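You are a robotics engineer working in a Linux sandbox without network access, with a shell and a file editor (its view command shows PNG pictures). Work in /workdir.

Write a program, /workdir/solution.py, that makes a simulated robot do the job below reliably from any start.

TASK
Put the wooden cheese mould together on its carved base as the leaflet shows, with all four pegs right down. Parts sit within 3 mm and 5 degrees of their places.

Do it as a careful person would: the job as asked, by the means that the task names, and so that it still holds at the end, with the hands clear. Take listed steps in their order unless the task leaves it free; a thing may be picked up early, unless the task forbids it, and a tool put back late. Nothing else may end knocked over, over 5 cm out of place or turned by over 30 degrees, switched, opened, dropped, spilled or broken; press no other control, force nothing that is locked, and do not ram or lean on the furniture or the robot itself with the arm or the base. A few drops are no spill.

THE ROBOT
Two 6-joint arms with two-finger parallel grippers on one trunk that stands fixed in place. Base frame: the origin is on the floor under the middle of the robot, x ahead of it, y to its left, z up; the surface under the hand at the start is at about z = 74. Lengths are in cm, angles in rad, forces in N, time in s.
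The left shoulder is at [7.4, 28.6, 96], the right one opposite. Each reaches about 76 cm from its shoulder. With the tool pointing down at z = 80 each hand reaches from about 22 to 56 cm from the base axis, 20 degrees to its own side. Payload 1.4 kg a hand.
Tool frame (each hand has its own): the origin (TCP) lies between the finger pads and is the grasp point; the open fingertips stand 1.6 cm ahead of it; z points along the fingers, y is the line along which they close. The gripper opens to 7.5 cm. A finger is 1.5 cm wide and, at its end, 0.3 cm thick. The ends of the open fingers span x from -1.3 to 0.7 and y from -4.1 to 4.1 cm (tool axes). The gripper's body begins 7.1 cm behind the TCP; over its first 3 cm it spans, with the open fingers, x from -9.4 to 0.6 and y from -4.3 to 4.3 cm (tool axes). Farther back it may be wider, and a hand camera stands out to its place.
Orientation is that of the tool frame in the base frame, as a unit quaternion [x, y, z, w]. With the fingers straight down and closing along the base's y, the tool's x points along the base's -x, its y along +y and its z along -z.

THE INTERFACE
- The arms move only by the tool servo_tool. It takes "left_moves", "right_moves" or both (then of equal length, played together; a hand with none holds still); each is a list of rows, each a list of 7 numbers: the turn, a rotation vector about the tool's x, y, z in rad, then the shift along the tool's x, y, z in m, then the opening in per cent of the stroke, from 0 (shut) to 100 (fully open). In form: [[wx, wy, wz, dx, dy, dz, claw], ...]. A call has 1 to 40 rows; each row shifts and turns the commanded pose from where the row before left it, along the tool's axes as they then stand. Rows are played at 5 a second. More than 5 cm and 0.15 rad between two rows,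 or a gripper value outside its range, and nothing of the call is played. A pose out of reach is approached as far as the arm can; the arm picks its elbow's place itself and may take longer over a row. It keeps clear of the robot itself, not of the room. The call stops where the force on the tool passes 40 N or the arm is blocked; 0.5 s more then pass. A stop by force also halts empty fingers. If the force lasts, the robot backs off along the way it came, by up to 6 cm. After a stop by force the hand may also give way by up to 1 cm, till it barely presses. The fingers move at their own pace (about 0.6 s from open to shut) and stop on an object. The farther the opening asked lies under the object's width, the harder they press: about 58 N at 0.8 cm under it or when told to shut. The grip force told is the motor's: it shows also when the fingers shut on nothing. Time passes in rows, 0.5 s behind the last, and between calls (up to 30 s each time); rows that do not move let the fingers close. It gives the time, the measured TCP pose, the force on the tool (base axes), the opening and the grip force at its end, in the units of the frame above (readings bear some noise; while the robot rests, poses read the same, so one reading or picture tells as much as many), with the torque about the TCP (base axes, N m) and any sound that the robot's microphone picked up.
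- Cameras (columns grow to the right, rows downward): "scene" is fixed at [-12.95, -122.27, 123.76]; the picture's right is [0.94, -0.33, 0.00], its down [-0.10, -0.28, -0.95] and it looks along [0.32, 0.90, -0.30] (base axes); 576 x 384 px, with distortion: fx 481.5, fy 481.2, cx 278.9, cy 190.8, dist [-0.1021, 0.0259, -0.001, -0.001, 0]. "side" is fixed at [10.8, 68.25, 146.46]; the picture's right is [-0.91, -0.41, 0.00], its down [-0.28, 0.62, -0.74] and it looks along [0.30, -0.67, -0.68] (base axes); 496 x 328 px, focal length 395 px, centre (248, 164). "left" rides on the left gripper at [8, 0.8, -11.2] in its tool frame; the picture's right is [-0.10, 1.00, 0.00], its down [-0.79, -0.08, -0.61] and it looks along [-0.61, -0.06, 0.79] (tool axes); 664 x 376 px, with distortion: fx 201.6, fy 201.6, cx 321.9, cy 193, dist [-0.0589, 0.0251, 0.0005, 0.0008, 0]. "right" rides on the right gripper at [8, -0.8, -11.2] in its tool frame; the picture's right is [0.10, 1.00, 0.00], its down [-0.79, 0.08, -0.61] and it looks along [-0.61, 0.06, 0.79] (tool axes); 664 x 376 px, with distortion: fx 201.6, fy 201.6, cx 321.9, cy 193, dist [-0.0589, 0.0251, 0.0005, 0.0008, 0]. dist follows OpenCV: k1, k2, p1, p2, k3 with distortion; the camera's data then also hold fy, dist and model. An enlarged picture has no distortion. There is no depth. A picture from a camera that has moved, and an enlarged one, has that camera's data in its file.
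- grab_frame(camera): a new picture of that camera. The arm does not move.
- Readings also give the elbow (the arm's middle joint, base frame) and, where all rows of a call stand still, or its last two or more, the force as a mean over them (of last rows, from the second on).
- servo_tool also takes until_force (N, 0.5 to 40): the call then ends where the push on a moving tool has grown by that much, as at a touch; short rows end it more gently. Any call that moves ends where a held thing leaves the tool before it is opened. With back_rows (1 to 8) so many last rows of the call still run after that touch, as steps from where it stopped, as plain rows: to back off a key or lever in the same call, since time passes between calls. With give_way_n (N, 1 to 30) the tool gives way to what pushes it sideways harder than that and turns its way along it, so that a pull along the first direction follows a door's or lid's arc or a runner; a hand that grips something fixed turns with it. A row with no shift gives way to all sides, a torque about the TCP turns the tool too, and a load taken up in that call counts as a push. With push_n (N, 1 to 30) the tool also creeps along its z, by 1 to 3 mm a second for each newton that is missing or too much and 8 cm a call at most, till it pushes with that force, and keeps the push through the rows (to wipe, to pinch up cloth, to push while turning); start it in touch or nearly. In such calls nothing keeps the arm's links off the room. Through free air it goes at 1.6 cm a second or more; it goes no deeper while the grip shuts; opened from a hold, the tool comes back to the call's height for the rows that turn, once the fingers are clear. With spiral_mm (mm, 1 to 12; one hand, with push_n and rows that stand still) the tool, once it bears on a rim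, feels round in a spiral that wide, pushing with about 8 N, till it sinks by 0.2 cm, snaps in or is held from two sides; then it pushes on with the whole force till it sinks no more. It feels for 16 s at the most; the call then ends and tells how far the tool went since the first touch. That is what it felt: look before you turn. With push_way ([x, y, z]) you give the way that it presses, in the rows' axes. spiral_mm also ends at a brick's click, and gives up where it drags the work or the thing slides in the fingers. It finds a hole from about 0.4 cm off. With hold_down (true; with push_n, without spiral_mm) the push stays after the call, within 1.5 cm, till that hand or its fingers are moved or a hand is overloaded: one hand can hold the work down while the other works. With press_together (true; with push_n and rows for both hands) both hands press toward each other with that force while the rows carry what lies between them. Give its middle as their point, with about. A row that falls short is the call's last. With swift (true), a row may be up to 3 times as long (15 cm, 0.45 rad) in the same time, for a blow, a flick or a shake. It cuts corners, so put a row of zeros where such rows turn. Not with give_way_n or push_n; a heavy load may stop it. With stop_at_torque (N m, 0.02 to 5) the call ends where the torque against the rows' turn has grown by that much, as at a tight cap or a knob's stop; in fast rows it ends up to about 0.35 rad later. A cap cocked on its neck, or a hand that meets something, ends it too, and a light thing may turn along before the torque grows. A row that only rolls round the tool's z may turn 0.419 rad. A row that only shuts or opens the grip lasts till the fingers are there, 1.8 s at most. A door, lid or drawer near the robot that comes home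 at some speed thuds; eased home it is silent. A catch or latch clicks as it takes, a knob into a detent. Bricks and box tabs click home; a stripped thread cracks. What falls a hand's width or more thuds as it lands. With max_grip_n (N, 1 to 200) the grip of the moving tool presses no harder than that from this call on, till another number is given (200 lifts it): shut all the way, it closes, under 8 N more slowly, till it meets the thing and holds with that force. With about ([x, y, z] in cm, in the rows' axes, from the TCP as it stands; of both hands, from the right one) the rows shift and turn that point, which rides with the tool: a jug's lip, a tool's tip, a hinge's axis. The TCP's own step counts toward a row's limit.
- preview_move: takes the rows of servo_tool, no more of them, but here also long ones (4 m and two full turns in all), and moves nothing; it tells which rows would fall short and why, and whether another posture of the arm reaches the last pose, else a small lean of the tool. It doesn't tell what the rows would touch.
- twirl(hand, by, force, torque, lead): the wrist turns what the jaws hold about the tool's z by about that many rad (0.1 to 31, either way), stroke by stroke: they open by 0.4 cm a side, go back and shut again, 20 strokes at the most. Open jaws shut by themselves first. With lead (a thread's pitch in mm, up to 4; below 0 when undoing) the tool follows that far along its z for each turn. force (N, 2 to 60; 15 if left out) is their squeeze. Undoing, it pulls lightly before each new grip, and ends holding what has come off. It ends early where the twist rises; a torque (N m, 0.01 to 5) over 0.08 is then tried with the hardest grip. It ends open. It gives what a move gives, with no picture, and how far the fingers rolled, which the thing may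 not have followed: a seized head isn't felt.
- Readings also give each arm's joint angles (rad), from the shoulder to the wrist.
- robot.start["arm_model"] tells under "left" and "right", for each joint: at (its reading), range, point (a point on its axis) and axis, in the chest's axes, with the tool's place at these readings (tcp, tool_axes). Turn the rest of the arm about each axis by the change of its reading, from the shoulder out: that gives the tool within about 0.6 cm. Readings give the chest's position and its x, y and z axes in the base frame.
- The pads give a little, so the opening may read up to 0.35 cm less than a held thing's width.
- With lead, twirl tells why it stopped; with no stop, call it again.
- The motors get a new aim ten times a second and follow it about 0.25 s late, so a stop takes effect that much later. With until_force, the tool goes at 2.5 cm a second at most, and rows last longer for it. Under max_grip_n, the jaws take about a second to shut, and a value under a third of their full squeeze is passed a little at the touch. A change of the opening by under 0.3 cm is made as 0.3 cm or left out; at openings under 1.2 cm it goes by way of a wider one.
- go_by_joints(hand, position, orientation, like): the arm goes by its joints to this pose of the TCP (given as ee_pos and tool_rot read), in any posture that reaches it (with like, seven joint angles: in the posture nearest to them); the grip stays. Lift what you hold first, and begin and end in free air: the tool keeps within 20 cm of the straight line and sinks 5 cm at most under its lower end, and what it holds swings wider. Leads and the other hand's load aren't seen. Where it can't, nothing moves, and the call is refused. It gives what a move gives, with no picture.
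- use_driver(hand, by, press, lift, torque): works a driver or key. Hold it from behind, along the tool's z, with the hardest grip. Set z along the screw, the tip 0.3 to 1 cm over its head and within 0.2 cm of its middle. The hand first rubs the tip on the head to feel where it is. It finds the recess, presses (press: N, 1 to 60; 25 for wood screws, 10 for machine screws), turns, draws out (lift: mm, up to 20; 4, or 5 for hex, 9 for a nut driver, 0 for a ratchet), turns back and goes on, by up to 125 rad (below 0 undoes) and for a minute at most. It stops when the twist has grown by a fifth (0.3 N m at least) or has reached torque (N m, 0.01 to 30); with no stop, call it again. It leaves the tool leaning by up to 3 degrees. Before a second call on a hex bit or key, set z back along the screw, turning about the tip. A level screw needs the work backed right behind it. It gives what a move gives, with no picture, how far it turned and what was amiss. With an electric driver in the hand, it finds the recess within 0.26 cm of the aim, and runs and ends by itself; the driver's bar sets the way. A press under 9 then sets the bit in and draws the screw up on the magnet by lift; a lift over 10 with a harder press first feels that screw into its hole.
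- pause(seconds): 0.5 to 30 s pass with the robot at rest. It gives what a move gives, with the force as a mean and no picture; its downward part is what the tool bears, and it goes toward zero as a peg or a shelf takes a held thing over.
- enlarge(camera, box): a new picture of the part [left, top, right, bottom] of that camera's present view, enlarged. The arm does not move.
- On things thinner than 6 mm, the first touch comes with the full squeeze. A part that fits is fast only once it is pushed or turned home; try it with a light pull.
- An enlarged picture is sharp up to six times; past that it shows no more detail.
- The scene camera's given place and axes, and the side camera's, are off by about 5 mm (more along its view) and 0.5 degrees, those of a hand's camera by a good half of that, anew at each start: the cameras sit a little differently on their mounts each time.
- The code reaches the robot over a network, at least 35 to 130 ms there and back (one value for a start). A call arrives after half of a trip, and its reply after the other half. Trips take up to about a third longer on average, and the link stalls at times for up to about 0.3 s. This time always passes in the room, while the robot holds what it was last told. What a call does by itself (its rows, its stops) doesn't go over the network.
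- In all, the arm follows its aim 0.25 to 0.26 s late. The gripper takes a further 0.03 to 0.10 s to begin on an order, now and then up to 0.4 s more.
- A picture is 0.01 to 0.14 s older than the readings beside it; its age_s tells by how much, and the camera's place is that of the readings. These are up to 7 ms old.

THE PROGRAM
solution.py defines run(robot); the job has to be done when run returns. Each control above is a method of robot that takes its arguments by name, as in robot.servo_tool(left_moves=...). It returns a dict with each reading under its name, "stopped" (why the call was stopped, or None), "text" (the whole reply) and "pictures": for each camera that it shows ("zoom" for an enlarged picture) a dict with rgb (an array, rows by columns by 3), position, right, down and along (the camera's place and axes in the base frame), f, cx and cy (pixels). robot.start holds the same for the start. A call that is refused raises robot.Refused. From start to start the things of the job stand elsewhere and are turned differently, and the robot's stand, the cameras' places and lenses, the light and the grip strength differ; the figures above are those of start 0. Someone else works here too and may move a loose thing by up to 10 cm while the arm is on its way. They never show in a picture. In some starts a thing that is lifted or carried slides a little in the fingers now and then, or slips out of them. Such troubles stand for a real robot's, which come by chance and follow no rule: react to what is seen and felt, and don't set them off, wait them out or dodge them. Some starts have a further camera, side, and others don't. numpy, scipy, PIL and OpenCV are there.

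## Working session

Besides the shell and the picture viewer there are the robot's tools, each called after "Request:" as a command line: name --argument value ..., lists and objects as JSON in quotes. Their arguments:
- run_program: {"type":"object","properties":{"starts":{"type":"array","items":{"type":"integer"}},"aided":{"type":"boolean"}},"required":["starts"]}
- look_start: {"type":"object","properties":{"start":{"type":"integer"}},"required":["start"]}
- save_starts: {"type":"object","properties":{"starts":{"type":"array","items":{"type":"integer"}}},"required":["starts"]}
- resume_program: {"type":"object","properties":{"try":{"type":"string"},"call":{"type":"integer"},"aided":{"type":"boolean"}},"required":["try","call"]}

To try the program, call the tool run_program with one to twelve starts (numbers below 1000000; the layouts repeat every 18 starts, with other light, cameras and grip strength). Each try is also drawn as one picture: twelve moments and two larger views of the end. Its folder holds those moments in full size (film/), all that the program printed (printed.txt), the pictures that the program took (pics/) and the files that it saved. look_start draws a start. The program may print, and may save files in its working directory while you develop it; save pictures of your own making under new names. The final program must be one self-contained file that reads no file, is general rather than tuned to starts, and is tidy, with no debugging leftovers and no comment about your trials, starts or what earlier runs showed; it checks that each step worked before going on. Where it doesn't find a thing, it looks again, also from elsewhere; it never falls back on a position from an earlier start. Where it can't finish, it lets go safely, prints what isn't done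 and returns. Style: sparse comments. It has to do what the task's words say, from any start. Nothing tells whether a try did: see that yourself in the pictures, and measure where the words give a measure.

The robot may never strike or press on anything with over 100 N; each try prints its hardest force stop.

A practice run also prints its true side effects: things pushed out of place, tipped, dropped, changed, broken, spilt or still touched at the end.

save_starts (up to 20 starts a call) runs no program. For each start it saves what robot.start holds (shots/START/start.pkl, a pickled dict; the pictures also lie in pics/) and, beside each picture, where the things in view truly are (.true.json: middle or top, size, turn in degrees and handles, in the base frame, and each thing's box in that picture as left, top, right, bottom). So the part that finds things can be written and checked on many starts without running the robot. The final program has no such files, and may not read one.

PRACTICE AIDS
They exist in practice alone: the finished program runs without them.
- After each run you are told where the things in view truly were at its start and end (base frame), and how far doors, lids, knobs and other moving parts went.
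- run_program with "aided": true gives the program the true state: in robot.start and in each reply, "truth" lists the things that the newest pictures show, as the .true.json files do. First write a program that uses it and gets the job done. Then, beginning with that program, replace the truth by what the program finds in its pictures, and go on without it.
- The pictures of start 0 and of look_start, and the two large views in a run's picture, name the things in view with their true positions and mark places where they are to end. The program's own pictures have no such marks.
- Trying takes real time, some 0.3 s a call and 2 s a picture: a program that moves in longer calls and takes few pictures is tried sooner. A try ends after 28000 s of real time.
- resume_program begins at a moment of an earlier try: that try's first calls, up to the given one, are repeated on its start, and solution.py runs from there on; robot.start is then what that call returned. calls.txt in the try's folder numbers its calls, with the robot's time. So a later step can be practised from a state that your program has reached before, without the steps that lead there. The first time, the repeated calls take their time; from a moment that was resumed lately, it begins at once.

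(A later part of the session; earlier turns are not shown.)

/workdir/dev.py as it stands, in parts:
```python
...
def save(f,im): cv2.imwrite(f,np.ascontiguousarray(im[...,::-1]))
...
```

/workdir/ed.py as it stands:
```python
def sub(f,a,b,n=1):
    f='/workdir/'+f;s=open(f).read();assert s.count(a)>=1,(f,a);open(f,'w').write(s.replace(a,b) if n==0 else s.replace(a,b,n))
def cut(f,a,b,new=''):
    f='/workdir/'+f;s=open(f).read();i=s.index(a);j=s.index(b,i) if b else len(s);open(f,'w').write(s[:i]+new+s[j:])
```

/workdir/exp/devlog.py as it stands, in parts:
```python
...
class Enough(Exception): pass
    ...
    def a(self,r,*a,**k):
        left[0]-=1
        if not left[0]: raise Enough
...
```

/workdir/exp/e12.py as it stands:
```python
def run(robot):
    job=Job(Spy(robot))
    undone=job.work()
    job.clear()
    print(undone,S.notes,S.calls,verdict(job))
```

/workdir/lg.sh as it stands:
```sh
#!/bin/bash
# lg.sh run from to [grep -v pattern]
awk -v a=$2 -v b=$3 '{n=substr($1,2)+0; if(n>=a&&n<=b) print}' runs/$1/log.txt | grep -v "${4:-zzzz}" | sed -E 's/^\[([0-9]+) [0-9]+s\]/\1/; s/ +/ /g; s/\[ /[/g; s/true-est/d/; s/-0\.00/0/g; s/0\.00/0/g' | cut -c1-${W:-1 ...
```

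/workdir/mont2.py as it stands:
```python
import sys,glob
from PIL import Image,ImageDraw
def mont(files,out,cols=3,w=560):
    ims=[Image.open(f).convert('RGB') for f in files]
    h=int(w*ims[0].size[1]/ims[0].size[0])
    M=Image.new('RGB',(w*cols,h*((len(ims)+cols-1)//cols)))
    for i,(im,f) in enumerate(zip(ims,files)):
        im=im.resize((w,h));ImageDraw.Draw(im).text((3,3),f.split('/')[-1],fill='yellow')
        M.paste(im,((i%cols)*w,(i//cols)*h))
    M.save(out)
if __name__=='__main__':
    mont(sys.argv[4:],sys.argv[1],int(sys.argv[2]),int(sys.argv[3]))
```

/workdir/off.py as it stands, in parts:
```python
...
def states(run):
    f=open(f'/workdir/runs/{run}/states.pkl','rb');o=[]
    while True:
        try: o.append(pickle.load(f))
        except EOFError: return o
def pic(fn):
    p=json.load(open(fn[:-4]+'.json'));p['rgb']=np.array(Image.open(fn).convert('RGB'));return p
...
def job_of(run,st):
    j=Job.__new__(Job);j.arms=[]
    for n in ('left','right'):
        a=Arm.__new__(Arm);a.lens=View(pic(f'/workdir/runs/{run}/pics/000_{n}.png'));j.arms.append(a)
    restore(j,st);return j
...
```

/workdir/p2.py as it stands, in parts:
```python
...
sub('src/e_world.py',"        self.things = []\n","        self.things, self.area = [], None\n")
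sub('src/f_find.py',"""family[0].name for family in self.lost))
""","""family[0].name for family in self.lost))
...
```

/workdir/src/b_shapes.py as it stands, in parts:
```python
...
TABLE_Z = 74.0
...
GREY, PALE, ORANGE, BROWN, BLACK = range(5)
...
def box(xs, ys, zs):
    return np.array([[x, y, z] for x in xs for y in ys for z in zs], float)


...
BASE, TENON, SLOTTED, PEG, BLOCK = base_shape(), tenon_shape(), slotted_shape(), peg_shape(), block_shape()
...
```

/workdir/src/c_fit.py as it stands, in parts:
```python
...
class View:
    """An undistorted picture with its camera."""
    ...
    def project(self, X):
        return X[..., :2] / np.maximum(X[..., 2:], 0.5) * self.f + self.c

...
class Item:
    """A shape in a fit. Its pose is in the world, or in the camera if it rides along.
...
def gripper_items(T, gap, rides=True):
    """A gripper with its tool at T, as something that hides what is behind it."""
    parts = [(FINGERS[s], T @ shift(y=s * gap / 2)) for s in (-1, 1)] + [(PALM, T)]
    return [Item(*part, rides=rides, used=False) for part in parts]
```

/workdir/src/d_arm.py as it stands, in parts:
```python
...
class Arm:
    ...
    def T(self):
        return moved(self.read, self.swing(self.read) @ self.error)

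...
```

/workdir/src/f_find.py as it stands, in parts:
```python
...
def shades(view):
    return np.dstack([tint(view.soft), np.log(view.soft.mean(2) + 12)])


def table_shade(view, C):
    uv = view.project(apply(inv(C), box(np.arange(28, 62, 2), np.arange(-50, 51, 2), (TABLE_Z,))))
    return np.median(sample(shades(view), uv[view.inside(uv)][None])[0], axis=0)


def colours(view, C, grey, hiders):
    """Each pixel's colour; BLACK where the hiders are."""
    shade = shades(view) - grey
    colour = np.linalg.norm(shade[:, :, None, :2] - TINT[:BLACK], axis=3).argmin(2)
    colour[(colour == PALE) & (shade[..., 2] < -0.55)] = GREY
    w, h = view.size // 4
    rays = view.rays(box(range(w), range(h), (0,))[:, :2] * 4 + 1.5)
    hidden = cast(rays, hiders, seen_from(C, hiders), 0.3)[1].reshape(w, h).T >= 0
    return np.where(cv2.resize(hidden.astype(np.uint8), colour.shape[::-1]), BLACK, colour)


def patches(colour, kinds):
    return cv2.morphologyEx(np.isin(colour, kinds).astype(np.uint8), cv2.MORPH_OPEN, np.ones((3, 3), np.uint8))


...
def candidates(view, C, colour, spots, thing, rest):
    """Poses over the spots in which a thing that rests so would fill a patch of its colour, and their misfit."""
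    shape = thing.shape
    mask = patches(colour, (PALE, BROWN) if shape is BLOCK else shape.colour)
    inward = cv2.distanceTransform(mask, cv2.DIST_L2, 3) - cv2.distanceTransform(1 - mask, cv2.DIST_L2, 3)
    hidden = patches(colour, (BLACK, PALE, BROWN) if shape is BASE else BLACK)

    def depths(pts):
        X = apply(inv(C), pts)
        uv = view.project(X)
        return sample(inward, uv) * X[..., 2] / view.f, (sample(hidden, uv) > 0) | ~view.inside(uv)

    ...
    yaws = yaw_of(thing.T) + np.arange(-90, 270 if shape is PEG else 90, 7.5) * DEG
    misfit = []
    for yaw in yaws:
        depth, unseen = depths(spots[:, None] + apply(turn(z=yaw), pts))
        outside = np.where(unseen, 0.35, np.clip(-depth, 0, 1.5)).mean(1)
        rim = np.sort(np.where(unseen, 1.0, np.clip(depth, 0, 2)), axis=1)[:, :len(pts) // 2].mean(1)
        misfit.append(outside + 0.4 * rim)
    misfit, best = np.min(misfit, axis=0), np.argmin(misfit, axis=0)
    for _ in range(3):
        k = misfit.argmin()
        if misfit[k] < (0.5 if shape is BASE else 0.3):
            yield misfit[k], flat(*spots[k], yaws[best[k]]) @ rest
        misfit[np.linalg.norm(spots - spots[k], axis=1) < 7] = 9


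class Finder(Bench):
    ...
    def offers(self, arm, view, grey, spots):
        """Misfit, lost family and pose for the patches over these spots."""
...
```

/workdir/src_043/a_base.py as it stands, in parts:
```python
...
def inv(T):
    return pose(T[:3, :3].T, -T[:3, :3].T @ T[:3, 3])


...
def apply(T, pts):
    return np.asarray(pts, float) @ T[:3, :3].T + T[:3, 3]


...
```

```bash
cd /workdir && W=100 ./lg.sh 046_start41 0 108 '\]        *\(tenon\|peg\|slott\)' | awk '{printf "%s | ", $0; if (NR%2==0) print ""}' | cut -c1-200 | head -90; ls runs/046_start41/pics | grep -v zoom | grep png | tr '\n' ' '
```

```text
4 >> survey | 8 >> search | 
9 identify [49.00 -9.00 75.60] | 10 try base 0.41 [52.50 -11.00 -3.96] | 
10 try base 0.35 [45.00 -10.50 -176.46] | 10 try peg block 0.26 [51.00 -9.50 -3.89] | 
14 >> search | 15 identify [52.00 -15.00 75.43] | 
16 try base 0.95 [49.50 -12.50 -86.46] | 16 try peg block 0.21 [56.00 -11.50 -116.39] | 
16 try peg block 0.18 [50.50 -16.00 -161.39] | 16 look right base 0.95 [50.21 -12.30 -86.78] err [-0.07] [-0.70 0.05] f 464  | 
17 look right base 0.93 [50.25 -12.27 -86.77] err [-0.13] [-0.66 -0.08] f 437  | 17 look right base 0.94 [50.25 -12.28 -86.76] err [-0.12] [-0.68 -0.06] f 437  | 
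17 look right base 0.92 [50.27 -12.28 -86.76] err [-0.13] [-0.69 -0.11] f 437  | 17 look right base 0.92 [50.29 -12.31 -86.74] err [-0.12] [-0.76 -0.13] f 437  | 
21 >> search | 23 look left base 0.91 [49.33 -14.44 -92.09] err [-0.13] [-1.66 5.30] f 637  | 
23 identify [17.00 -12.00 75.60] | 24 try peg block 0.48 [17.50 -14.00 -93.89] | 
25 look left base 0.92 [49.30 -14.44 -92.02] err [-0.17] [-1.73 5.31] f 667  | 25 look left base 0.89 [49.30 -14.44 -92.01] err [-0.18] [-1.73 5.30] f 667  | 
25 look left base 0.90 [49.30 -14.44 -92.01] err [-0.20] [-1.74 5.29] f 667  | 25 look left base 0.88 [49.30 -14.45 -91.99] err [-0.18] [-1.74 5.31] f 667  | 
29 >> search | 31 look right base 0.93 [50.31 -11.55 -86.75] err [-0.13] [-1.36 -0.12] f 596  | 
31 identify [28.00 -16.00 75.60] | 32 try peg block 0.97 [28.00 -16.00 -71.39] | 
32 look right peg block 0.97 [27.60 -15.98 -69.79] err [-0.24] [-1.42 0.28] f 717  | 32 identify [17.51 0.45 74.82] | 
33 try peg lying 0.46 [18.30 0.94 -86.46] | 33 try peg lying 0.61 [18.21 7.88 -101.46] | 
34 look right peg block 0.88 [27.56 -16.01 -69.77] err [-0.24] [-1.46 0.38] f 621  | 35 look right base 0.89 [50.30 -11.49 -86.81] err [-0.11] [-1.26 -0.12] f 623  | 
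35 look right base 0.89 [50.30 -11.44 -86.83] err [-0.10] [-1.18 -0.12] f 623  | 35 look right base 0.93 [50.30 -11.47 -86.83] err [-0.11] [-1.23 -0.11] f 623  | 
35 look right base 0.91 [50.30 -11.50 -86.79] err [-0.08] [-1.29 -0.08] f 623  | 39 >> search | 
41 look left base 0.69 [50.30 -11.50 -86.79] err [-0.18] [-1.74 5.31] f 779 FAILED  | 42 look left peg block 0.76 [25.91 -16.13 -75.59] err [-0.68] [-1.56 5.52] f 892  | 
43 look left base 0.72 [49.75 -13.01 -92.46] err [-1.29] [-1.52 5.47] f 770  | 43 look left base 0.72 [49.76 -13.01 -92.45] err [-1.29] [-1.52 5.46] f 770  | 
43 look left base 0.72 [49.72 -13.01 -92.49] err [-1.29] [-1.52 5.50] f 770  | 43 look left base 0.72 [49.74 -13.01 -92.47] err [-1.29] [-1.52 5.48] f 770  | 
47 >> search | 49 look right base 0.91 [49.91 -12.17 -86.94] err [0.56] [-1.56 0.01] f 507  | 
50 look right peg block 0.85 [27.32 -16.44 -69.83] err [0.06] [-1.18 -0.28] f 548  | 51 look right base 0.91 [50.04 -12.11 -86.81] err [0.49] [-1.41 -0.18] f 504  | 
51 look right base 0.81 [50.06 -12.14 -86.76] err [0.54] [-1.51 -0.24] f 504  | 51 look right base 0.91 [50.03 -12.16 -86.79] err [0.55] [-1.55 -0.18] f 504  | 
51 look right base 0.89 [50.11 -12.17 -86.71] err [0.49] [-1.54 -0.37] f 504  | 55 >> search | 
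57 look left base 0.91 [49.66 -14.77 -91.90] err [-0.37] [-1.51 5.65] f 475  | 58 look left peg block 0.87 [26.89 -17.08 -74.86] err [-0.48] [-1.40 5.43] f 552  | 
59 look left base 0.89 [49.61 -14.75 -91.90] err [-0.35] [-1.53 5.75] f 502  | 59 look left base 0.89 [49.60 -14.74 -91.92] err [-0.32] [-1.52 5.79] f 502  | 
59 look left base 0.89 [49.59 -14.76 -91.90] err [-0.33] [-1.57 5.79] f 502  | 59 look left base 0.88 [49.60 -14.74 -91.92] err [-0.31] [-1.51 5.80] f 502  | 
63 >> search | 65 look right base 0.93 [51.01 -12.20 -86.69] err [-0.28] [-1.39 0.36] f 438  | 
65 identify [30.45 -27.51 74.82] | 66 try peg lying 0.69 [27.63 -31.14 48.54] | 
66 look right peg 0.76 [27.63 -31.14 48.54] err [-0.28] [-1.39 0.36] f 678 FAILED  | 67 look right base 0.92 [50.96 -12.20 -86.71] err [-0.23] [-1.32 0.46] f 479  | 
67 look right base 0.91 [50.97 -12.21 -86.69] err [-0.25] [-1.36 0.46] f 479  | 67 look right base 0.91 [50.96 -12.22 -86.69] err [-0.25] [-1.36 0.48] f 479  | 
67 look right base 0.91 [50.98 -12.13 -86.78] err [-0.22] [-1.23 0.34] f 479  | 71 >> search | 
76 >> search | 78 look right base 0.93 [49.33 -12.13 -86.71] err [-0.02] [-0.53 -0.14] f 344  | 
79 look right base 0.89 [49.29 -12.13 -86.74] err [-0.01] [-0.55 -0.08] f 357  | 79 look right base 0.91 [49.31 -12.14 -86.72] err [-0.05] [-0.52 -0.13] f 357  | 
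79 look right base 0.88 [49.31 -12.13 -86.71] err [-0.03] [-0.53 -0.12] f 357  | 79 look right base 0.88 [49.32 -12.14 -86.71] err [-0.05] [-0.52 -0.13] f 357  | 
83 >> search | 85 look left base 0.92 [49.99 -13.97 -91.72] err [-0.27] [-1.24 6.12] f 337  | 
86 look left base 0.89 [50.09 -13.96 -91.84] err [-0.20] [-1.05 5.94] f 364  | 86 look left base 0.92 [50.09 -13.96 -91.84] err [-0.20] [-1.05 5.93] f 364  | 
86 look left base 0.90 [50.06 -13.97 -91.82] err [-0.20] [-1.10 6.00] f 364  | 86 look left base 0.88 [50.11 -13.98 -91.86] err [-0.23] [-1.09 5.86] f 364  | 
90 >> search | 92 look right base 0.95 [51.04 -12.68 -86.90] err [-0.11] [-0.86 0.02] f 368  | 
93 look right base 0.92 [51.03 -12.68 -86.89] err [-0.10] [-0.86 0.04] f 359  | 93 look right base 0.93 [51.04 -12.70 -86.89] err [-0.10] [-0.90 0.04] f 359  | 
93 look right base 0.95 [51.02 -12.69 -86.89] err [-0.09] [-0.87 0.09] f 359  | 93 look right base 0.93 [51.03 -12.70 -86.88] err [-0.09] [-0.90 0.07] f 359  | 
97 >> search | 99 look left base 0.87 [49.30 -15.15 -92.60] err [0.10] [-0.48 5.26] f 528  | 
100 look left peg block 0.87 [26.34 -17.58 -75.22] err [0.25] [-0.98 5.42] f 566  | 101 look left base 0.88 [49.47 -15.45 -92.35] err [0.54] [-0.80 5.33] f 539  | 
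101 look left base 0.88 [49.42 -15.40 -92.35] err [0.44] [-0.81 5.30] f 539  | 101 look left base 0.90 [49.41 -15.38 -92.36] err [0.38] [-0.81 5.27] f 539  | 
101 look left base 0.85 [49.51 -15.54 -91.47] err [0.74] [-1.28 5.53] f 539  | 105 >> search | 
107 look right base 0.91 [50.82 -11.53 -87.03] err [-0.22] [-1.82 -0.27] f 344  | 107 identify [30.15 -27.00 74.82] | 
108 try peg lying 0.81 [26.51 -30.29 41.04] | 108 look right peg 0.83 [26.96 -30.16 46.36] err [-0.18] [-1.29 -1.02] f 697  | 
108 FOUND base [50.82 -11.53 75.00] d [-0.02 -1.17 0] yaw -3 | 108 FOUND peg block [26.34 -17.58 75.60] d [1.76 1.58 0] yaw 2 | 
108 FOUND peg [29.37 -27.64 74.66] d [-0.77 -0.56 0.04] yaw -7 | 108 >> inspect | 
308_scene.png 309_left.png 310_right.png 316_left.png 322_right.png 330_left.png 338_right.png 349_left.png 358_right.png 366_left.png 375_right.png 383_left.png 388_right.png 396_left.png 403_right.png 410_left.png 419_right.png 584_scene.png 585_left.png 586_right.png 
```

```bash
cd /workdir/runs/046_start41 && python3 ../../mont2.py ../../v/m.png 3 430 pics/322_right.png pics/338_right.png pics/358_right.png pics/375_right.png fit066.jpg fit108.jpg fit238.jpg fit246.jpg fit255.jpg
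```

```text
(no output)
```

View /workdir/v/m.png

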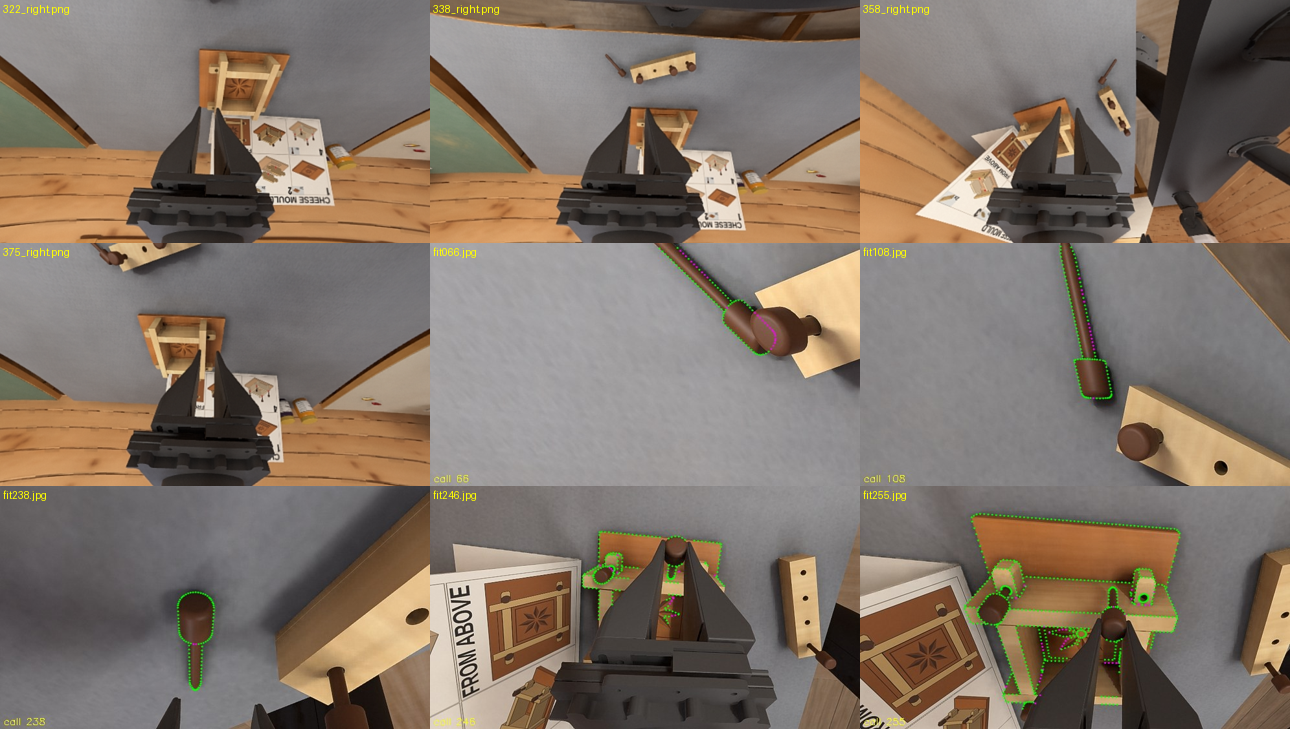

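```bash
cd /workdir && cat > t35.py <<'E'
from off import *
run='046_start41';sts=states(run);ims=[]
for call,fn in ((32,'338_right'),(49,'358_right'),(65,'375_right')):
    c=[x for x in sts if x[1]['calls']==call]
    tag,st=c[-1];j=job_of(run,st);a=j.arms[1];v=View(pic(f'runs/{run}/pics/{fn}.png'))
    grey=table_shade(v,a.camera)
    hiders = gripper_items(inv(a.mount), a.gap) + [Item(t.shape, t.T) for t in j.things if t is not j.base]
    col=colours(v,a.camera,grey,hiders)
    pal=np.array([[128,128,128],[255,230,150],[255,120,0],[110,40,10],[0,0,0]],np.uint8)
    uv=v.project(apply(inv(a.camera),(28.6,-28.2,74.7))).astype(int)
    sl=np.s_[max(uv[1]-50,0):max(uv[1]-50,0)+100,uv[0]-70:uv[0]+70]
    ims.append(np.vstack([cv2.resize(x[sl],None,fx=3,fy=3,interpolation=0) for x in (v.rgb,pal[col])]))
    spots = box(np.arange(14, 70), np.arange(-60, 61), (TABLE_Z,))
    print(tag[0],[f[0].name for f in j.lost],[(round(m,2),T[:2,3].round()) for m,f,T in j.offers(a,v,grey,spots) if f[0].shape is PEG])
    print((shades(v)-grey)[uv[1]-3:uv[1]+4,uv[0]].T)
Image.fromarray(np.hstack(ims)).save('v/m.png')
E
python3 t35.py
```

```text
Traceback (most recent call last):
  File "/workdir/t35.py", line 5, in <module>
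    tag,st=c[-1];j=job_of(run,st);a=j.arms[1];v=View(pic(f'runs/{run}/pics/{fn}.png'))
                   ~~~~~~^^^^^^^^
  File "/workdir/off.py", line 18, in job_of
    a=Arm.__new__(Arm);a.lens=View(pic(f'/workdir/runs/{run}/pics/000_{n}.png'));j.arms.append(a)
                                   ~~~^^^^^^^^^^^^^^^^^^^^^^^^^^^^^^^^^^^^^^^^^
  File "/workdir/off.py", line 13, in pic
    p=json.load(open(fn[:-4]+'.json'));p['rgb']=np.array(Image.open(fn).convert('RGB'));return p
                ~~~~^^^^^^^^^^^^^^^^^
FileNotFoundError: [Errno 2] No such file or directory: '/workdir/runs/046_start41/pics/000_left.json'
```

View /workdir/v/m.png

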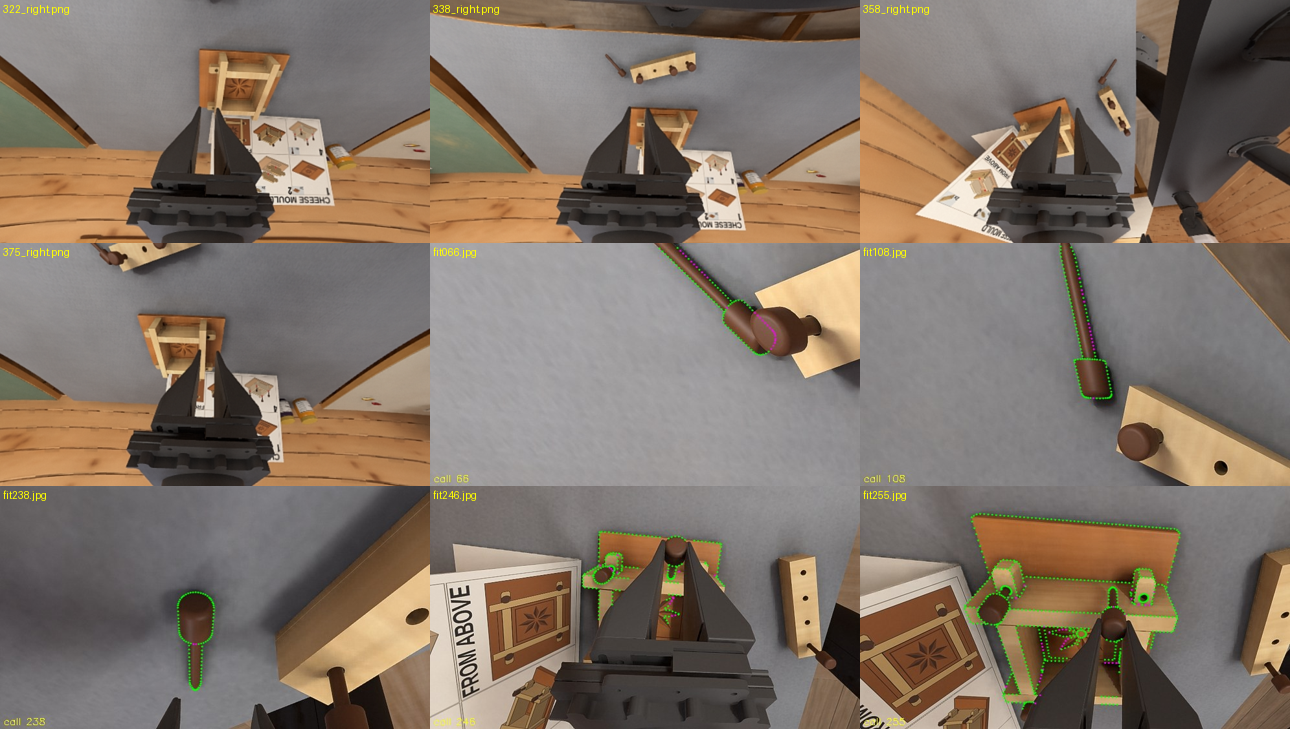

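```bash
cd /workdir && sed -i "s#View(pic(f'/workdir/runs/{run}/pics/000_{n}.png'))#View(pic(sorted(glob.glob(f'/workdir/runs/{run}/pics/*_{n}.png'))[0]))#" off.py && python3 t35.py
```

```text
identify ['peg'] [(np.float64(0.09), array([19.00, -4.00]))]
[[ 0.11  0.19  0.25  0.27  0.25  0.21  0.15]
 [ 0.06  0.11  0.15  0.17  0.16  0.13  0.09]
 [-0.31 -0.42 -0.44 -0.40 -0.34 -0.29 -0.22]]
look ['peg'] [(np.float64(0.14), array([70.00, -3.00])), (np.float64(0.18), array([ 69.00, -12.00]))]
[[ 0.21  0.22  0.21  0.19  0.14  0.08  0.02]
 [ 0.10  0.11  0.11  0.10  0.06  0.02 -0.01]
 [-0.00  0.04  0.09  0.12  0.15  0.22  0.31]]
identify ['peg'] [(np.float64(0.26), array([ 26.00, -29.00]))]
[[ 0.28  0.27  0.26  0.26  0.29  0.34  0.35]
 [ 0.42  0.41  0.40  0.39  0.41  0.46  0.48]
 [ 0.21  0.20  0.19  0.14  0.02 -0.14 -0.15]]
```

View /workdir/v/m.png

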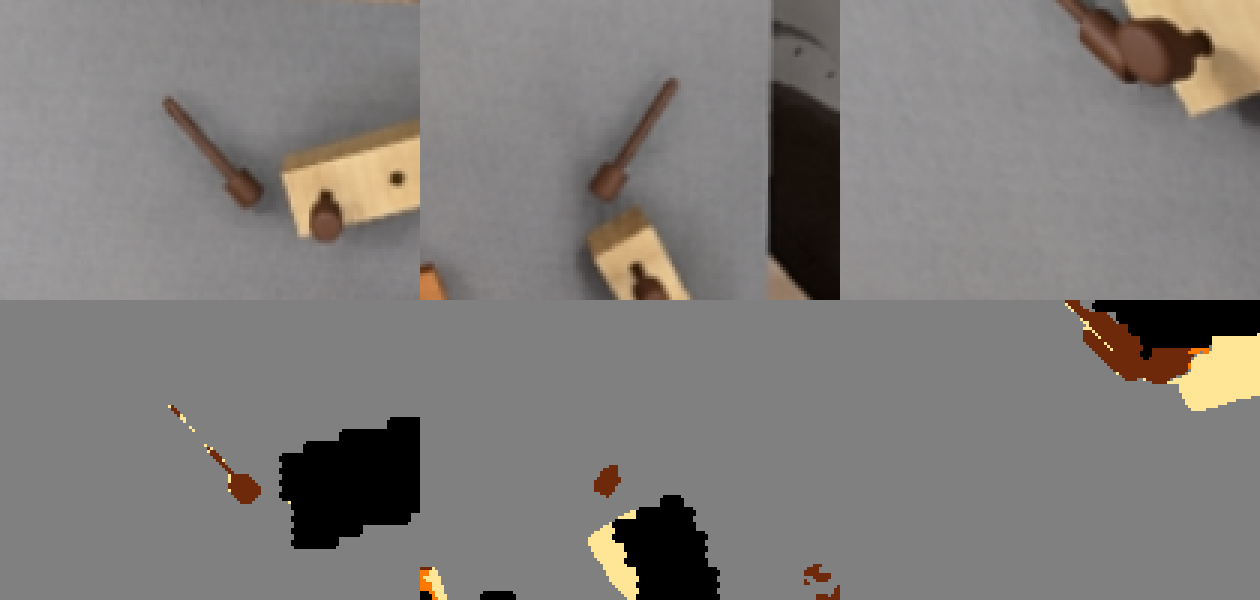

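```bash
cd /workdir && cat > p3.py <<'E'
from ed import *
sub('src/f_find.py',"    w, h = view.size // 4\n","    colour[(colour < ORANGE) & (shade[..., 0] > np.maximum(0.13, 1.25 * shade[..., 1]))] = BROWN\n    w, h = view.size // 4\n")
sub('src/f_find.py',"    for _ in range(3):\n        k = misfit.argmin()","    for _ in range(6 if shape is PEG else 3):\n        k = misfit.argmin()")
E
python3 p3.py; python3 t35.py | grep -v '^ \[\|^\[\['
```

```text
identify ['peg'] [(np.float64(0.09), array([19.00, -4.00])), (np.float64(0.1), array([ 27.00, -31.00]))]
look ['peg'] [(np.float64(0.07), array([ 16.00, -14.00])), (np.float64(0.14), array([70.00, -3.00])), (np.float64(0.18), array([ 69.00, -12.00]))]
identify ['peg'] [(np.float64(0.27), array([ 30.00, -31.00]))]
```

View /workdir/v/m.png

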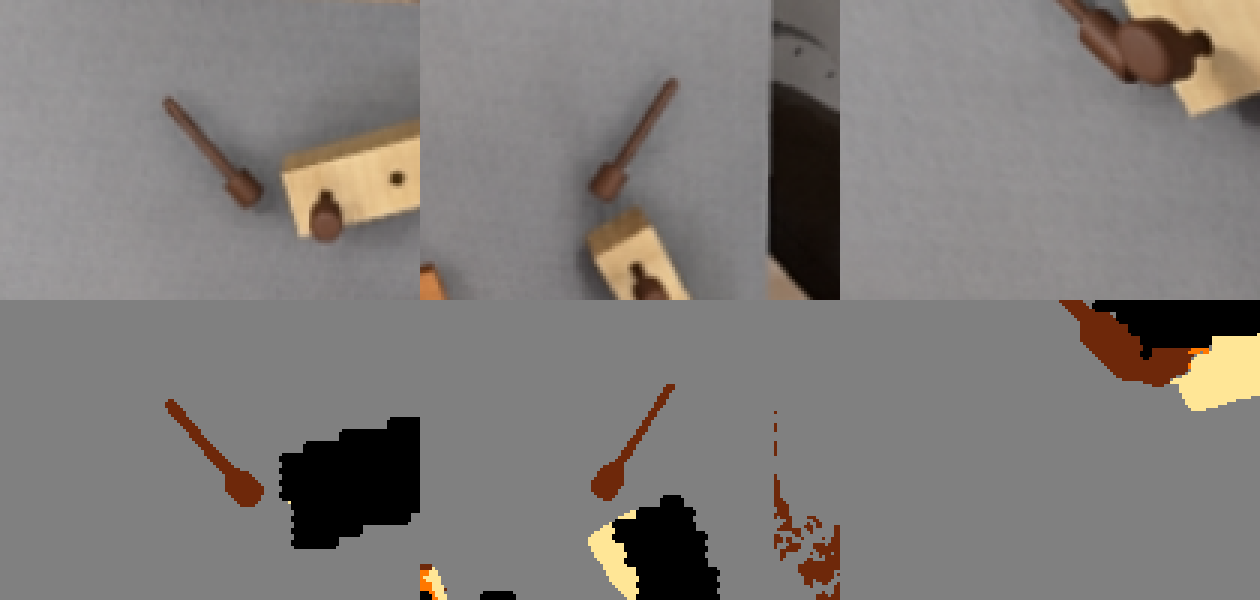

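```bash
cd /workdir && cat > p4.py <<'E'
from ed import *
sub('src/f_find.py',"colour[(colour < ORANGE) & (shade[..., 0]","colour[(colour < ORANGE) & (shade[..., 2] > -0.9) & (shade[..., 0]")
sub('src/f_find.py',"def patches(colour, kinds):","def patches(colour, kinds, least=3):")
sub('src/f_find.py',"np.ones((3, 3), np.uint8))","np.ones((least, least), np.uint8))")
sub('src/f_find.py',"else shape.colour)","else shape.colour, 1 if shape is PEG else 3)")
E
python3 p4.py; python3 t35.py | grep -v '^ \[\|^\[\['; ./mk.sh exp/devlog.py exp/e12.py
```

```text
identify ['peg'] [(np.float64(0.06), array([19.00, -4.00])), (np.float64(0.11), array([ 27.00, -31.00])), (np.float64(0.28), array([19.00,  9.00]))]
look ['peg'] [(np.float64(0.11), array([ 65.00, -15.00])), (np.float64(0.14), array([70.00, -3.00])), (np.float64(0.15), array([ 26.00, -32.00])), (np.float64(0.29), array([ 58.00, -25.00]))]
identify ['peg'] [(np.float64(0.27), array([ 30.00, -31.00]))]
```

Request:
run_program --starts '[51,53,56,57,58,59,60,61,62,63,64,65]' --aided true

```text
start 51: the program ran to its end; ended at 1110 s after 677 calls; force stops 0; side effects: none; picture: runs/047_start51/film.png
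truly, at the start (base frame, cm): carved mould base middle [47.6, 10.9, 75.0], turned -53.0 degrees; tenon wall middle [31.5, 36.2, 77.0], turned 139.0 degrees; slotted wall middle [43.7, 42.5, 77.0], turned -162.0 degrees; tenon wall middle [48.0, -12.7, 77.0], turned -142.0 degrees; slotted wall middle [35.0, -30.1, 77.0], turned 88.0 degrees; mould peg middle [26.7, 14.5, 78.0], turned -83.0 degrees; mould peg middle [27.2, 10.5, 78.0], turned -83.0 degrees; mould peg middle [27.7, 6.6, 78.0], turned -83.0 degrees; mould peg middle [28.2, 2.6, 78.0], turned -83.0 degrees; peg block middle [27.4, 8.6, 75.6], turned -83.0 degrees
truly, at the end (base frame, cm): carved mould base middle [47.5, 10.9, 75.0], turned -55.0 degrees; tenon wall middle [52.2, 14.2, 78.4], turned 125.0 degrees; slotted wall middle [44.1, 15.6, 78.4], turned -55.0 degrees; tenon wall middle [42.7, 7.6, 78.4], turned -55.0 degrees; slotted wall middle [50.8, 6.1, 78.4], turned -56.0 degrees; mould peg middle [46.8, 1.8, 79.8], turned -93.0 degrees; mould peg middle [48.1, 20.1, 79.7], turned -54.0 degrees; mould peg middle [56.3, 8.4, 79.8], turned -55.0 degrees; mould peg middle [38.6, 13.4, 79.8], turned -175.0 degrees; peg block middle [27.4, 8.3, 75.6], turned -83.0 degrees
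Starting over from what is there: a slotted wall slipped out of the right hand
Starting over from what is there: a slotted wall slipped out of the right hand
Starting over from what is there: the left hand missed the slotted wall
[] ['mend slott', 'mend slott', 'mend slott', 'mend slott'] 674 p0.05 p0.12 p0.15 p0.18 s0.06 s0.09 t0.05 t0.08

start 53: the program ran to its end; ended at 1085 s after 661 calls; force stops 0; side effects: none; picture: runs/047_start53/film.png
truly, at the start (base frame, cm): carved mould base middle [48.4, -5.3, 75.0], turned -79.0 degrees; tenon wall middle [33.5, 13.5, 77.0], turned -16.0 degrees; slotted wall middle [43.6, 21.0, 77.0], turned -90.0 degrees; tenon wall middle [27.5, -36.2, 77.0], turned 96.0 degrees; slotted wall middle [53.3, -32.5, 77.0], turned -168.0 degrees; mould peg middle [28.3, -5.8, 78.0], turned -74.0 degrees; mould peg middle [29.4, -9.6, 78.0], turned -74.0 degrees; mould peg middle [30.5, -13.5, 78.0], turned -74.0 degrees; mould peg middle [31.5, -17.3, 78.0], turned -74.0 degrees; peg block middle [29.9, -11.6, 75.6], turned -74.0 degrees
truly, at the end (base frame, cm): carved mould base middle [46.8, -2.3, 75.0], turned -80.0 degrees; tenon wall middle [41.1, -3.4, 78.4], turned 100.0 degrees; slotted wall middle [45.8, 3.4, 78.4], turned -80.0 degrees; tenon wall middle [52.5, -1.3, 78.4], turned 101.0 degrees; slotted wall middle [47.9, -8.1, 78.4], turned -80.0 degrees; mould peg middle [42.4, -10.4, 79.8], turned 86.0 degrees; mould peg middle [53.8, -8.3, 79.8], turned -124.0 degrees; mould peg middle [51.2, 5.8, 79.7], turned -35.0 degrees; mould peg middle [39.8, 3.6, 79.8], turned -65.0 degrees; peg block middle [30.4, -11.4, 75.6], turned -75.0 degrees
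Starting over from what is there: a slotted wall does not go over the tenons
Starting over from what is there: a slotted wall is not in its place
[] ['mend slott', 'mend slott'] 658 p0.08 p0.13 p0.13 p0.21 s0.01 s0.13 t0.03 t0.09

start 56: the program ran to its end; ended at 728 s after 462 calls; force stops 0; side effects: none; picture: runs/047_start56/film.png
truly, at the start (base frame, cm): carved mould base middle [57.3, 6.7, 75.0], turned 6.0 degrees; tenon wall middle [47.2, 29.8, 77.0], turned 80.0 degrees; slotted wall middle [61.6, 24.1, 77.0], turned 67.0 degrees; tenon wall middle [37.6, -24.1, 77.0], turned 103.0 degrees; slotted wall middle [51.0, -22.3, 77.0], turned 100.0 degrees; mould peg middle [36.5, 19.1, 78.0], turned -88.0 degrees; mould peg middle [36.7, 15.1, 78.0], turned -88.0 degrees; mould peg middle [36.8, 11.1, 78.0], turned -88.0 degrees; mould peg middle [36.9, 7.1, 78.0], turned -88.0 degrees; peg block middle [36.7, 13.1, 75.6], turned -88.0 degrees
truly, at the end (base frame, cm): carved mould base middle [52.8, 6.9, 75.0], turned 57.0 degrees; tenon wall middle [48.0, 10.1, 78.4], turned -123.0 degrees; slotted wall middle [56.0, 11.8, 78.4], turned 57.0 degrees; tenon wall middle [57.6, 3.7, 78.4], turned -123.0 degrees; slotted wall middle [49.5, 2.1, 78.4], turned -124.0 degrees; mould peg middle [61.6, 9.7, 79.8], turned -33.0 degrees; mould peg middle [51.9, 16.1, 79.8], turned -124.0 degrees; mould peg middle [44.0, 4.1, 79.8], turned 71.0 degrees; mould peg middle [53.7, -2.3, 79.8], turned -49.0 degrees; peg block middle [36.7, 13.1, 75.6], turned -89.0 degrees
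[] ['mend slott'] 459 p0.12 p0.12 p0.12 p0.12 s0.05 s0.16 t0.09 t0.09

start 57: the program ran to its end; ended at 706 s after 420 calls; force stops 0; side effects: none; picture: runs/047_start57/film.png
truly, at the start (base frame, cm): carved mould base middle [44.2, -3.0, 75.0], turned 127.0 degrees; tenon wall middle [19.0, 22.0, 77.0], turned -92.0 degrees; slotted wall middle [26.9, 25.9, 77.0], turned 29.0 degrees; tenon wall middle [24.4, -29.3, 77.0], turned -89.0 degrees; slotted wall middle [42.1, -29.3, 77.0], turned 70.0 degrees; mould peg middle [22.8, -3.6, 78.0], turned -92.0 degrees; mould peg middle [22.7, -7.6, 78.0], turned -92.0 degrees; mould peg middle [22.6, -11.6, 78.0], turned -92.0 degrees; mould peg middle [22.5, -15.6, 78.0], turned -92.0 degrees; peg block middle [22.6, -9.6, 75.6], turned -92.0 degrees; leaflet middle [72.4, -15.8, 87.3], turned -93.0 degrees
truly, at the end (base frame, cm): carved mould base middle [44.1, -3.1, 75.0], turned 127.0 degrees; tenon wall middle [48.7, 0.5, 78.4], turned -53.0 degrees; slotted wall middle [40.5, 1.6, 78.4], turned 127.0 degrees; tenon wall middle [39.4, -6.5, 78.4], turned 127.0 degrees; slotted wall middle [47.5, -7.7, 78.4], turned 127.0 degrees; mould peg middle [52.9, -5.2, 79.8], turned -158.0 degrees; mould peg middle [43.6, -12.2, 79.8], turned 51.0 degrees; mould peg middle [35.1, -0.7, 79.8], turned -113.0 degrees; mould peg middle [44.4, 6.2, 79.8], turned -128.0 degrees; peg block middle [22.7, -9.6, 75.6], turned -92.0 degrees
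[] ['mend slott'] 417 p0.11 p0.18 p0.25 p0.26 s0.10 s0.13 t0.11 t0.11

start 58: the program ran to its end; ended at 776 s after 499 calls; force stops 0; side effects: none; picture: runs/047_start58/film.png
truly, at the start (base frame, cm): carved mould base middle [58.2, 0.9, 75.0], turned -105.0 degrees; tenon wall middle [43.9, 23.8, 77.0], turned 172.0 degrees; slotted wall middle [61.8, 24.4, 77.0], turned 132.0 degrees; tenon wall middle [44.6, -36.7, 77.0], turned 102.0 degrees; slotted wall middle [51.7, -27.2, 77.0], turned -167.0 degrees; mould peg middle [41.4, 0.4, 78.0], turned -110.0 degrees; mould peg middle [40.0, -3.4, 78.0], turned -110.0 degrees; mould peg middle [38.7, -7.2, 78.0], turned -110.0 degrees; mould peg middle [37.4, -10.9, 78.0], turned -110.0 degrees; peg block middle [39.4, -5.3, 75.6], turned -110.0 degrees
truly, at the end (base frame, cm): carved mould base middle [51.7, -4.6, 75.0], turned -105.0 degrees; tenon wall middle [46.1, -3.2, 78.4], turned 76.0 degrees; slotted wall middle [53.2, 1.0, 78.4], turned 75.0 degrees; tenon wall middle [57.3, -6.2, 78.4], turned -104.0 degrees; slotted wall middle [50.3, -10.4, 78.4], turned -105.0 degrees; mould peg middle [55.5, -13.1, 79.8], turned -180.0 degrees; mould peg middle [44.3, -10.1, 79.8], turned -105.0 degrees; mould peg middle [47.9, 3.8, 79.8], turned -29.0 degrees; mould peg middle [59.1, 0.7, 79.8], turned -149.0 degrees
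[] ['mend peg', 'mend slott'] 496 p0.12 p0.12 p0.14 p0.20 s0.00 s0.22 t0.10 t0.11

start 59: the program ran to its end; ended at 884 s after 564 calls; force stops 0; side effects: none; picture: runs/047_start59/film.png
truly, at the start (base frame, cm): carved mould base middle [51.1, -12.7, 75.0], turned 90.0 degrees; tenon wall middle [30.9, 13.5, 77.0], turned 45.0 degrees; slotted wall middle [45.2, 16.9, 77.0], turned -149.0 degrees; tenon wall middle [50.0, -28.6, 77.0], turned 1.0 degrees; slotted wall middle [49.0, -36.4, 77.0], turned 64.0 degrees; mould peg middle [26.2, -10.3, 78.0], turned -74.0 degrees; mould peg middle [27.2, -14.1, 78.0], turned -74.0 degrees; mould peg middle [28.3, -18.0, 78.0], turned -74.0 degrees; mould peg middle [29.4, -21.8, 78.0], turned -74.0 degrees; peg block middle [27.8, -16.0, 75.6], turned -74.0 degrees
truly, at the end (base frame, cm): carved mould base middle [51.0, -12.7, 75.0], turned 90.0 degrees; tenon wall middle [45.2, -12.8, 78.4], turned 91.0 degrees; slotted wall middle [50.9, -6.9, 78.4], turned -90.0 degrees; tenon wall middle [56.8, -12.7, 78.4], turned 90.0 degrees; slotted wall middle [51.0, -18.6, 78.4], turned 91.0 degrees; mould peg middle [45.3, -20.0, 79.8], turned 75.0 degrees; mould peg middle [56.8, -19.8, 79.8], turned -134.0 degrees; mould peg middle [56.7, -5.5, 79.7], turned -166.0 degrees; mould peg middle [45.1, -5.6, 79.7], turned -75.0 degrees; peg block middle [27.8, -16.0, 75.6], turned -74.0 degrees
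Starting over from what is there: a tenon wall slipped out of the right hand
[] [] 561 p0.12 p0.13 p0.14 p0.19 s0.10 s0.10 t0.02 t0.10

start 60: the program ran to its end; ended at 727 s after 464 calls; force stops 0; side effects: none; picture: runs/047_start60/film.png
truly, at the start (base frame, cm): carved mould base middle [51.8, 0.1, 75.0], turned 165.0 degrees; tenon wall middle [47.5, 23.2, 77.0], turned -1.0 degrees; slotted wall middle [46.0, 33.8, 77.0], turned 90.0 degrees; tenon wall middle [43.9, -25.5, 77.0], turned -145.0 degrees; slotted wall middle [52.4, -41.0, 77.0], turned -135.0 degrees; mould peg middle [30.0, -5.7, 78.0], turned -84.0 degrees; mould peg middle [30.5, -9.7, 78.0], turned -84.0 degrees; mould peg middle [30.9, -13.7, 78.0], turned -84.0 degrees; mould peg middle [31.3, -17.6, 78.0], turned -84.0 degrees; peg block middle [30.7, -11.7, 75.6], turned -84.0 degrees
truly, at the end (base frame, cm): carved mould base middle [47.3, -2.5, 75.0], turned 140.0 degrees; tenon wall middle [51.0, 2.0, 78.4], turned -39.0 degrees; slotted wall middle [42.8, 1.2, 78.4], turned 140.0 degrees; tenon wall middle [43.6, -6.9, 78.4], turned -40.0 degrees; slotted wall middle [51.8, -6.2, 78.4], turned -40.0 degrees; mould peg middle [45.4, 6.6, 79.7], turned -40.0 degrees; mould peg middle [56.5, -2.5, 79.8], turned -114.0 degrees; mould peg middle [49.1, -11.5, 79.8], turned 111.0 degrees; mould peg middle [38.0, -2.4, 79.8], turned -41.0 degrees; peg block middle [30.8, -11.6, 75.6], turned -83.0 degrees
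[] ['mend slott'] 461 p0.13 p0.13 p0.13 p0.20 s0.06 s0.06 t0.06 t0.07

start 61: the program ran to its end; ended at 715 s after 426 calls; force stops 0; side effects: none; picture: runs/047_start61/film.png
truly, at the start (base frame, cm): carved mould base middle [46.7, 3.7, 75.0], turned -170.0 degrees; tenon wall middle [32.6, 25.5, 77.0], turned -100.0 degrees; slotted wall middle [48.6, 30.5, 77.0], turned 163.0 degrees; tenon wall middle [31.7, -22.4, 77.0], turned -24.0 degrees; slotted wall middle [53.0, -20.8, 77.0], turned -142.0 degrees; mould peg middle [28.7, 9.8, 78.0], turned -94.0 degrees; mould peg middle [28.4, 5.8, 78.0], turned -94.0 degrees; mould peg middle [28.1, 1.9, 78.0], turned -94.0 degrees; mould peg middle [27.8, -2.1, 78.0], turned -94.0 degrees; peg block middle [28.3, 3.9, 75.6], turned -94.0 degrees
truly, at the end (base frame, cm): carved mould base middle [46.8, 3.5, 75.0], turned -170.0 degrees; tenon wall middle [45.7, 9.2, 78.4], turned -170.0 degrees; slotted wall middle [52.5, 4.6, 78.4], turned 10.0 degrees; tenon wall middle [47.6, -2.2, 78.4], turned 10.0 degrees; slotted wall middle [40.9, 2.5, 78.4], turned 10.0 degrees; mould peg middle [40.6, -3.6, 79.7], turned 54.0 degrees; mould peg middle [38.7, 8.0, 79.8], turned 40.0 degrees; mould peg middle [52.8, 10.5, 79.9], turned -50.0 degrees; mould peg middle [54.7, -0.9, 79.8], turned -169.0 degrees
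[] ['mend tenon'] 423 p0.10 p0.17 p0.22 p0.24 s0.09 s0.19 t0.09 t0.21

start 62: the program ran to its end; ended at 674 s after 418 calls; force stops 0; side effects: none; picture: runs/047_start62/film.png
truly, at the start (base frame, cm): carved mould base middle [37.5, 7.3, 75.0], turned -174.0 degrees; tenon wall middle [29.8, 34.5, 77.0], turned 104.0 degrees; slotted wall middle [22.9, 28.7, 77.0], turned -177.0 degrees; tenon wall middle [35.1, -12.0, 77.0], turned -2.0 degrees; slotted wall middle [27.0, -24.9, 77.0], turned 43.0 degrees; mould peg middle [18.8, 5.6, 78.0], turned -78.0 degrees; mould peg middle [19.6, 1.7, 78.0], turned -78.0 degrees; mould peg middle [20.5, -2.2, 78.0], turned -78.0 degrees; mould peg middle [21.4, -6.1, 78.0], turned -78.0 degrees; peg block middle [20.1, -0.3, 75.6], turned -78.0 degrees; leaflet middle [64.1, 1.9, 87.3], turned -86.0 degrees
truly, at the end (base frame, cm): carved mould base middle [37.5, 7.2, 75.0], turned -174.0 degrees; tenon wall middle [36.7, 13.0, 78.4], turned -174.0 degrees; slotted wall middle [43.2, 7.8, 78.4], turned -174.0 degrees; tenon wall middle [38.0, 1.4, 78.4], turned 6.0 degrees; slotted wall middle [31.6, 6.6, 78.4], turned -174.0 degrees; mould peg middle [45.1, 2.2, 79.7], turned 141.0 degrees; mould peg middle [43.9, 13.7, 79.8], turned 155.0 degrees; mould peg middle [29.6, 12.2, 79.7], turned -69.0 degrees; mould peg middle [30.9, 0.6, 79.8], turned -55.0 degrees
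[] ['mend slott'] 415 p0.13 p0.14 p0.17 p0.19 s0.07 s0.13 t0.11 t0.19

start 63: the program ran to its end; ended at 790 s after 525 calls; force stops 0; side effects: none; picture: runs/047_start63/film.png
truly, at the start (base frame, cm): carved mould base middle [56.8, 7.3, 75.0], turned 16.0 degrees; tenon wall middle [40.5, 35.2, 77.0], turned -72.0 degrees; slotted wall middle [62.1, 35.8, 77.0], turned 48.0 degrees; tenon wall middle [40.4, -18.4, 77.0], turned 96.0 degrees; slotted wall middle [52.7, -17.7, 77.0], turned 19.0 degrees; mould peg middle [37.9, 18.9, 78.0], turned -89.0 degrees; mould peg middle [38.0, 14.9, 78.0], turned -89.0 degrees; mould peg middle [38.1, 10.9, 78.0], turned -89.0 degrees; mould peg middle [38.2, 6.9, 78.0], turned -89.0 degrees; peg block middle [38.0, 12.9, 75.6], turned -89.0 degrees
truly, at the end (base frame, cm): carved mould base middle [51.0, 3.2, 75.0], turned 65.0 degrees; tenon wall middle [45.8, 5.7, 78.4], turned 65.0 degrees; slotted wall middle [53.5, 8.6, 78.4], turned 66.0 degrees; tenon wall middle [56.3, 0.9, 78.4], turned 65.0 degrees; slotted wall middle [48.6, -2.0, 78.4], turned 66.0 degrees; mould peg middle [59.3, 7.4, 79.8], turned -25.0 degrees; mould peg middle [48.7, 12.2, 79.8], turned -130.0 degrees; mould peg middle [42.8, -0.8, 79.8], turned 66.0 degrees; mould peg middle [53.3, -5.6, 79.8], turned -41.0 degrees; peg block middle [38.1, 12.9, 75.6], turned -89.0 degrees
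[] ['mend slott'] 522 p0.12 p0.17 p0.17 p0.22 s0.08 s0.15 t0.08 t0.16

start 64: the program ran to its end; ended at 769 s after 473 calls; force stops 0; side effects: none; picture: runs/047_start64/film.png
truly, at the start (base frame, cm): carved mould base middle [58.5, -2.3, 75.0], turned -111.0 degrees; tenon wall middle [41.7, 24.9, 77.0], turned -100.0 degrees; slotted wall middle [49.1, 35.7, 77.0], turned 162.0 degrees; tenon wall middle [42.7, -26.8, 77.0], turned 47.0 degrees; slotted wall middle [59.5, -29.0, 77.0], turned 29.0 degrees; mould peg middle [34.7, 9.6, 78.0], turned -86.0 degrees; mould peg middle [34.9, 5.6, 78.0], turned -86.0 degrees; mould peg middle [35.2, 1.6, 78.0], turned -86.0 degrees; mould peg middle [35.5, -2.4, 78.0], turned -86.0 degrees; peg block middle [35.1, 3.6, 75.6], turned -86.0 degrees
truly, at the end (base frame, cm): carved mould base middle [51.1, -2.6, 75.0], turned -99.0 degrees; tenon wall middle [45.3, -1.8, 78.4], turned 82.0 degrees; slotted wall middle [51.9, 3.1, 78.4], turned 82.0 degrees; tenon wall middle [56.8, -3.5, 78.4], turned 81.0 degrees; slotted wall middle [50.2, -8.4, 78.4], turned 81.0 degrees; mould peg middle [57.9, 3.6, 79.8], turned -39.0 degrees; mould peg middle [46.4, 5.3, 79.8], turned -84.0 degrees; mould peg middle [44.3, -8.8, 79.8], turned 65.0 degrees; mould peg middle [55.7, -10.6, 79.8], turned -69.0 degrees
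[] ['mend slott'] 470 p0.10 p0.12 p0.12 p0.18 s0.07 s0.11 t0.05 t0.12

start 65: the program ran to its end; ended at 802 s after 509 calls; force stops 0; side effects: none; picture: runs/047_start65/film.png
truly, at the start (base frame, cm): carved mould base middle [38.9, 9.6, 75.0], turned 169.0 degrees; tenon wall middle [25.4, 34.3, 77.0], turned 153.0 degrees; slotted wall middle [44.0, 35.3, 77.0], turned -125.0 degrees; tenon wall middle [21.1, -18.8, 77.0], turned 96.0 degrees; slotted wall middle [29.6, -15.9, 77.0], turned 170.0 degrees; mould peg middle [20.1, 15.6, 78.0], turned -88.0 degrees; mould peg middle [20.3, 11.6, 78.0], turned -88.0 degrees; mould peg middle [20.5, 7.6, 78.0], turned -88.0 degrees; mould peg middle [20.6, 3.6, 78.0], turned -88.0 degrees; peg block middle [20.4, 9.6, 75.6], turned -88.0 degrees; leaflet middle [67.1, 23.4, 87.3], turned -96.0 degrees
truly, at the end (base frame, cm): carved mould base middle [38.9, 9.3, 75.0], turned 169.0 degrees; tenon wall middle [40.0, 15.0, 78.4], turned 169.0 degrees; slotted wall middle [44.6, 8.1, 78.4], turned -11.0 degrees; tenon wall middle [37.7, 3.6, 78.4], turned -11.0 degrees; slotted wall middle [33.2, 10.4, 78.4], turned 169.0 degrees; mould peg middle [44.8, 2.2, 79.8], turned 124.0 degrees; mould peg middle [47.0, 13.6, 79.8], turned 138.0 degrees; mould peg middle [32.9, 16.4, 79.7], turned -103.0 degrees; mould peg middle [30.7, 5.0, 79.8], turned -87.0 degrees; peg block middle [20.4, 9.3, 75.6], turned -88.0 degrees
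[] ['mend slott', 'mend slott'] 506 p0.04 p0.11 p0.12 p0.13 s0.01 s0.09 t0.02 t0.09
```

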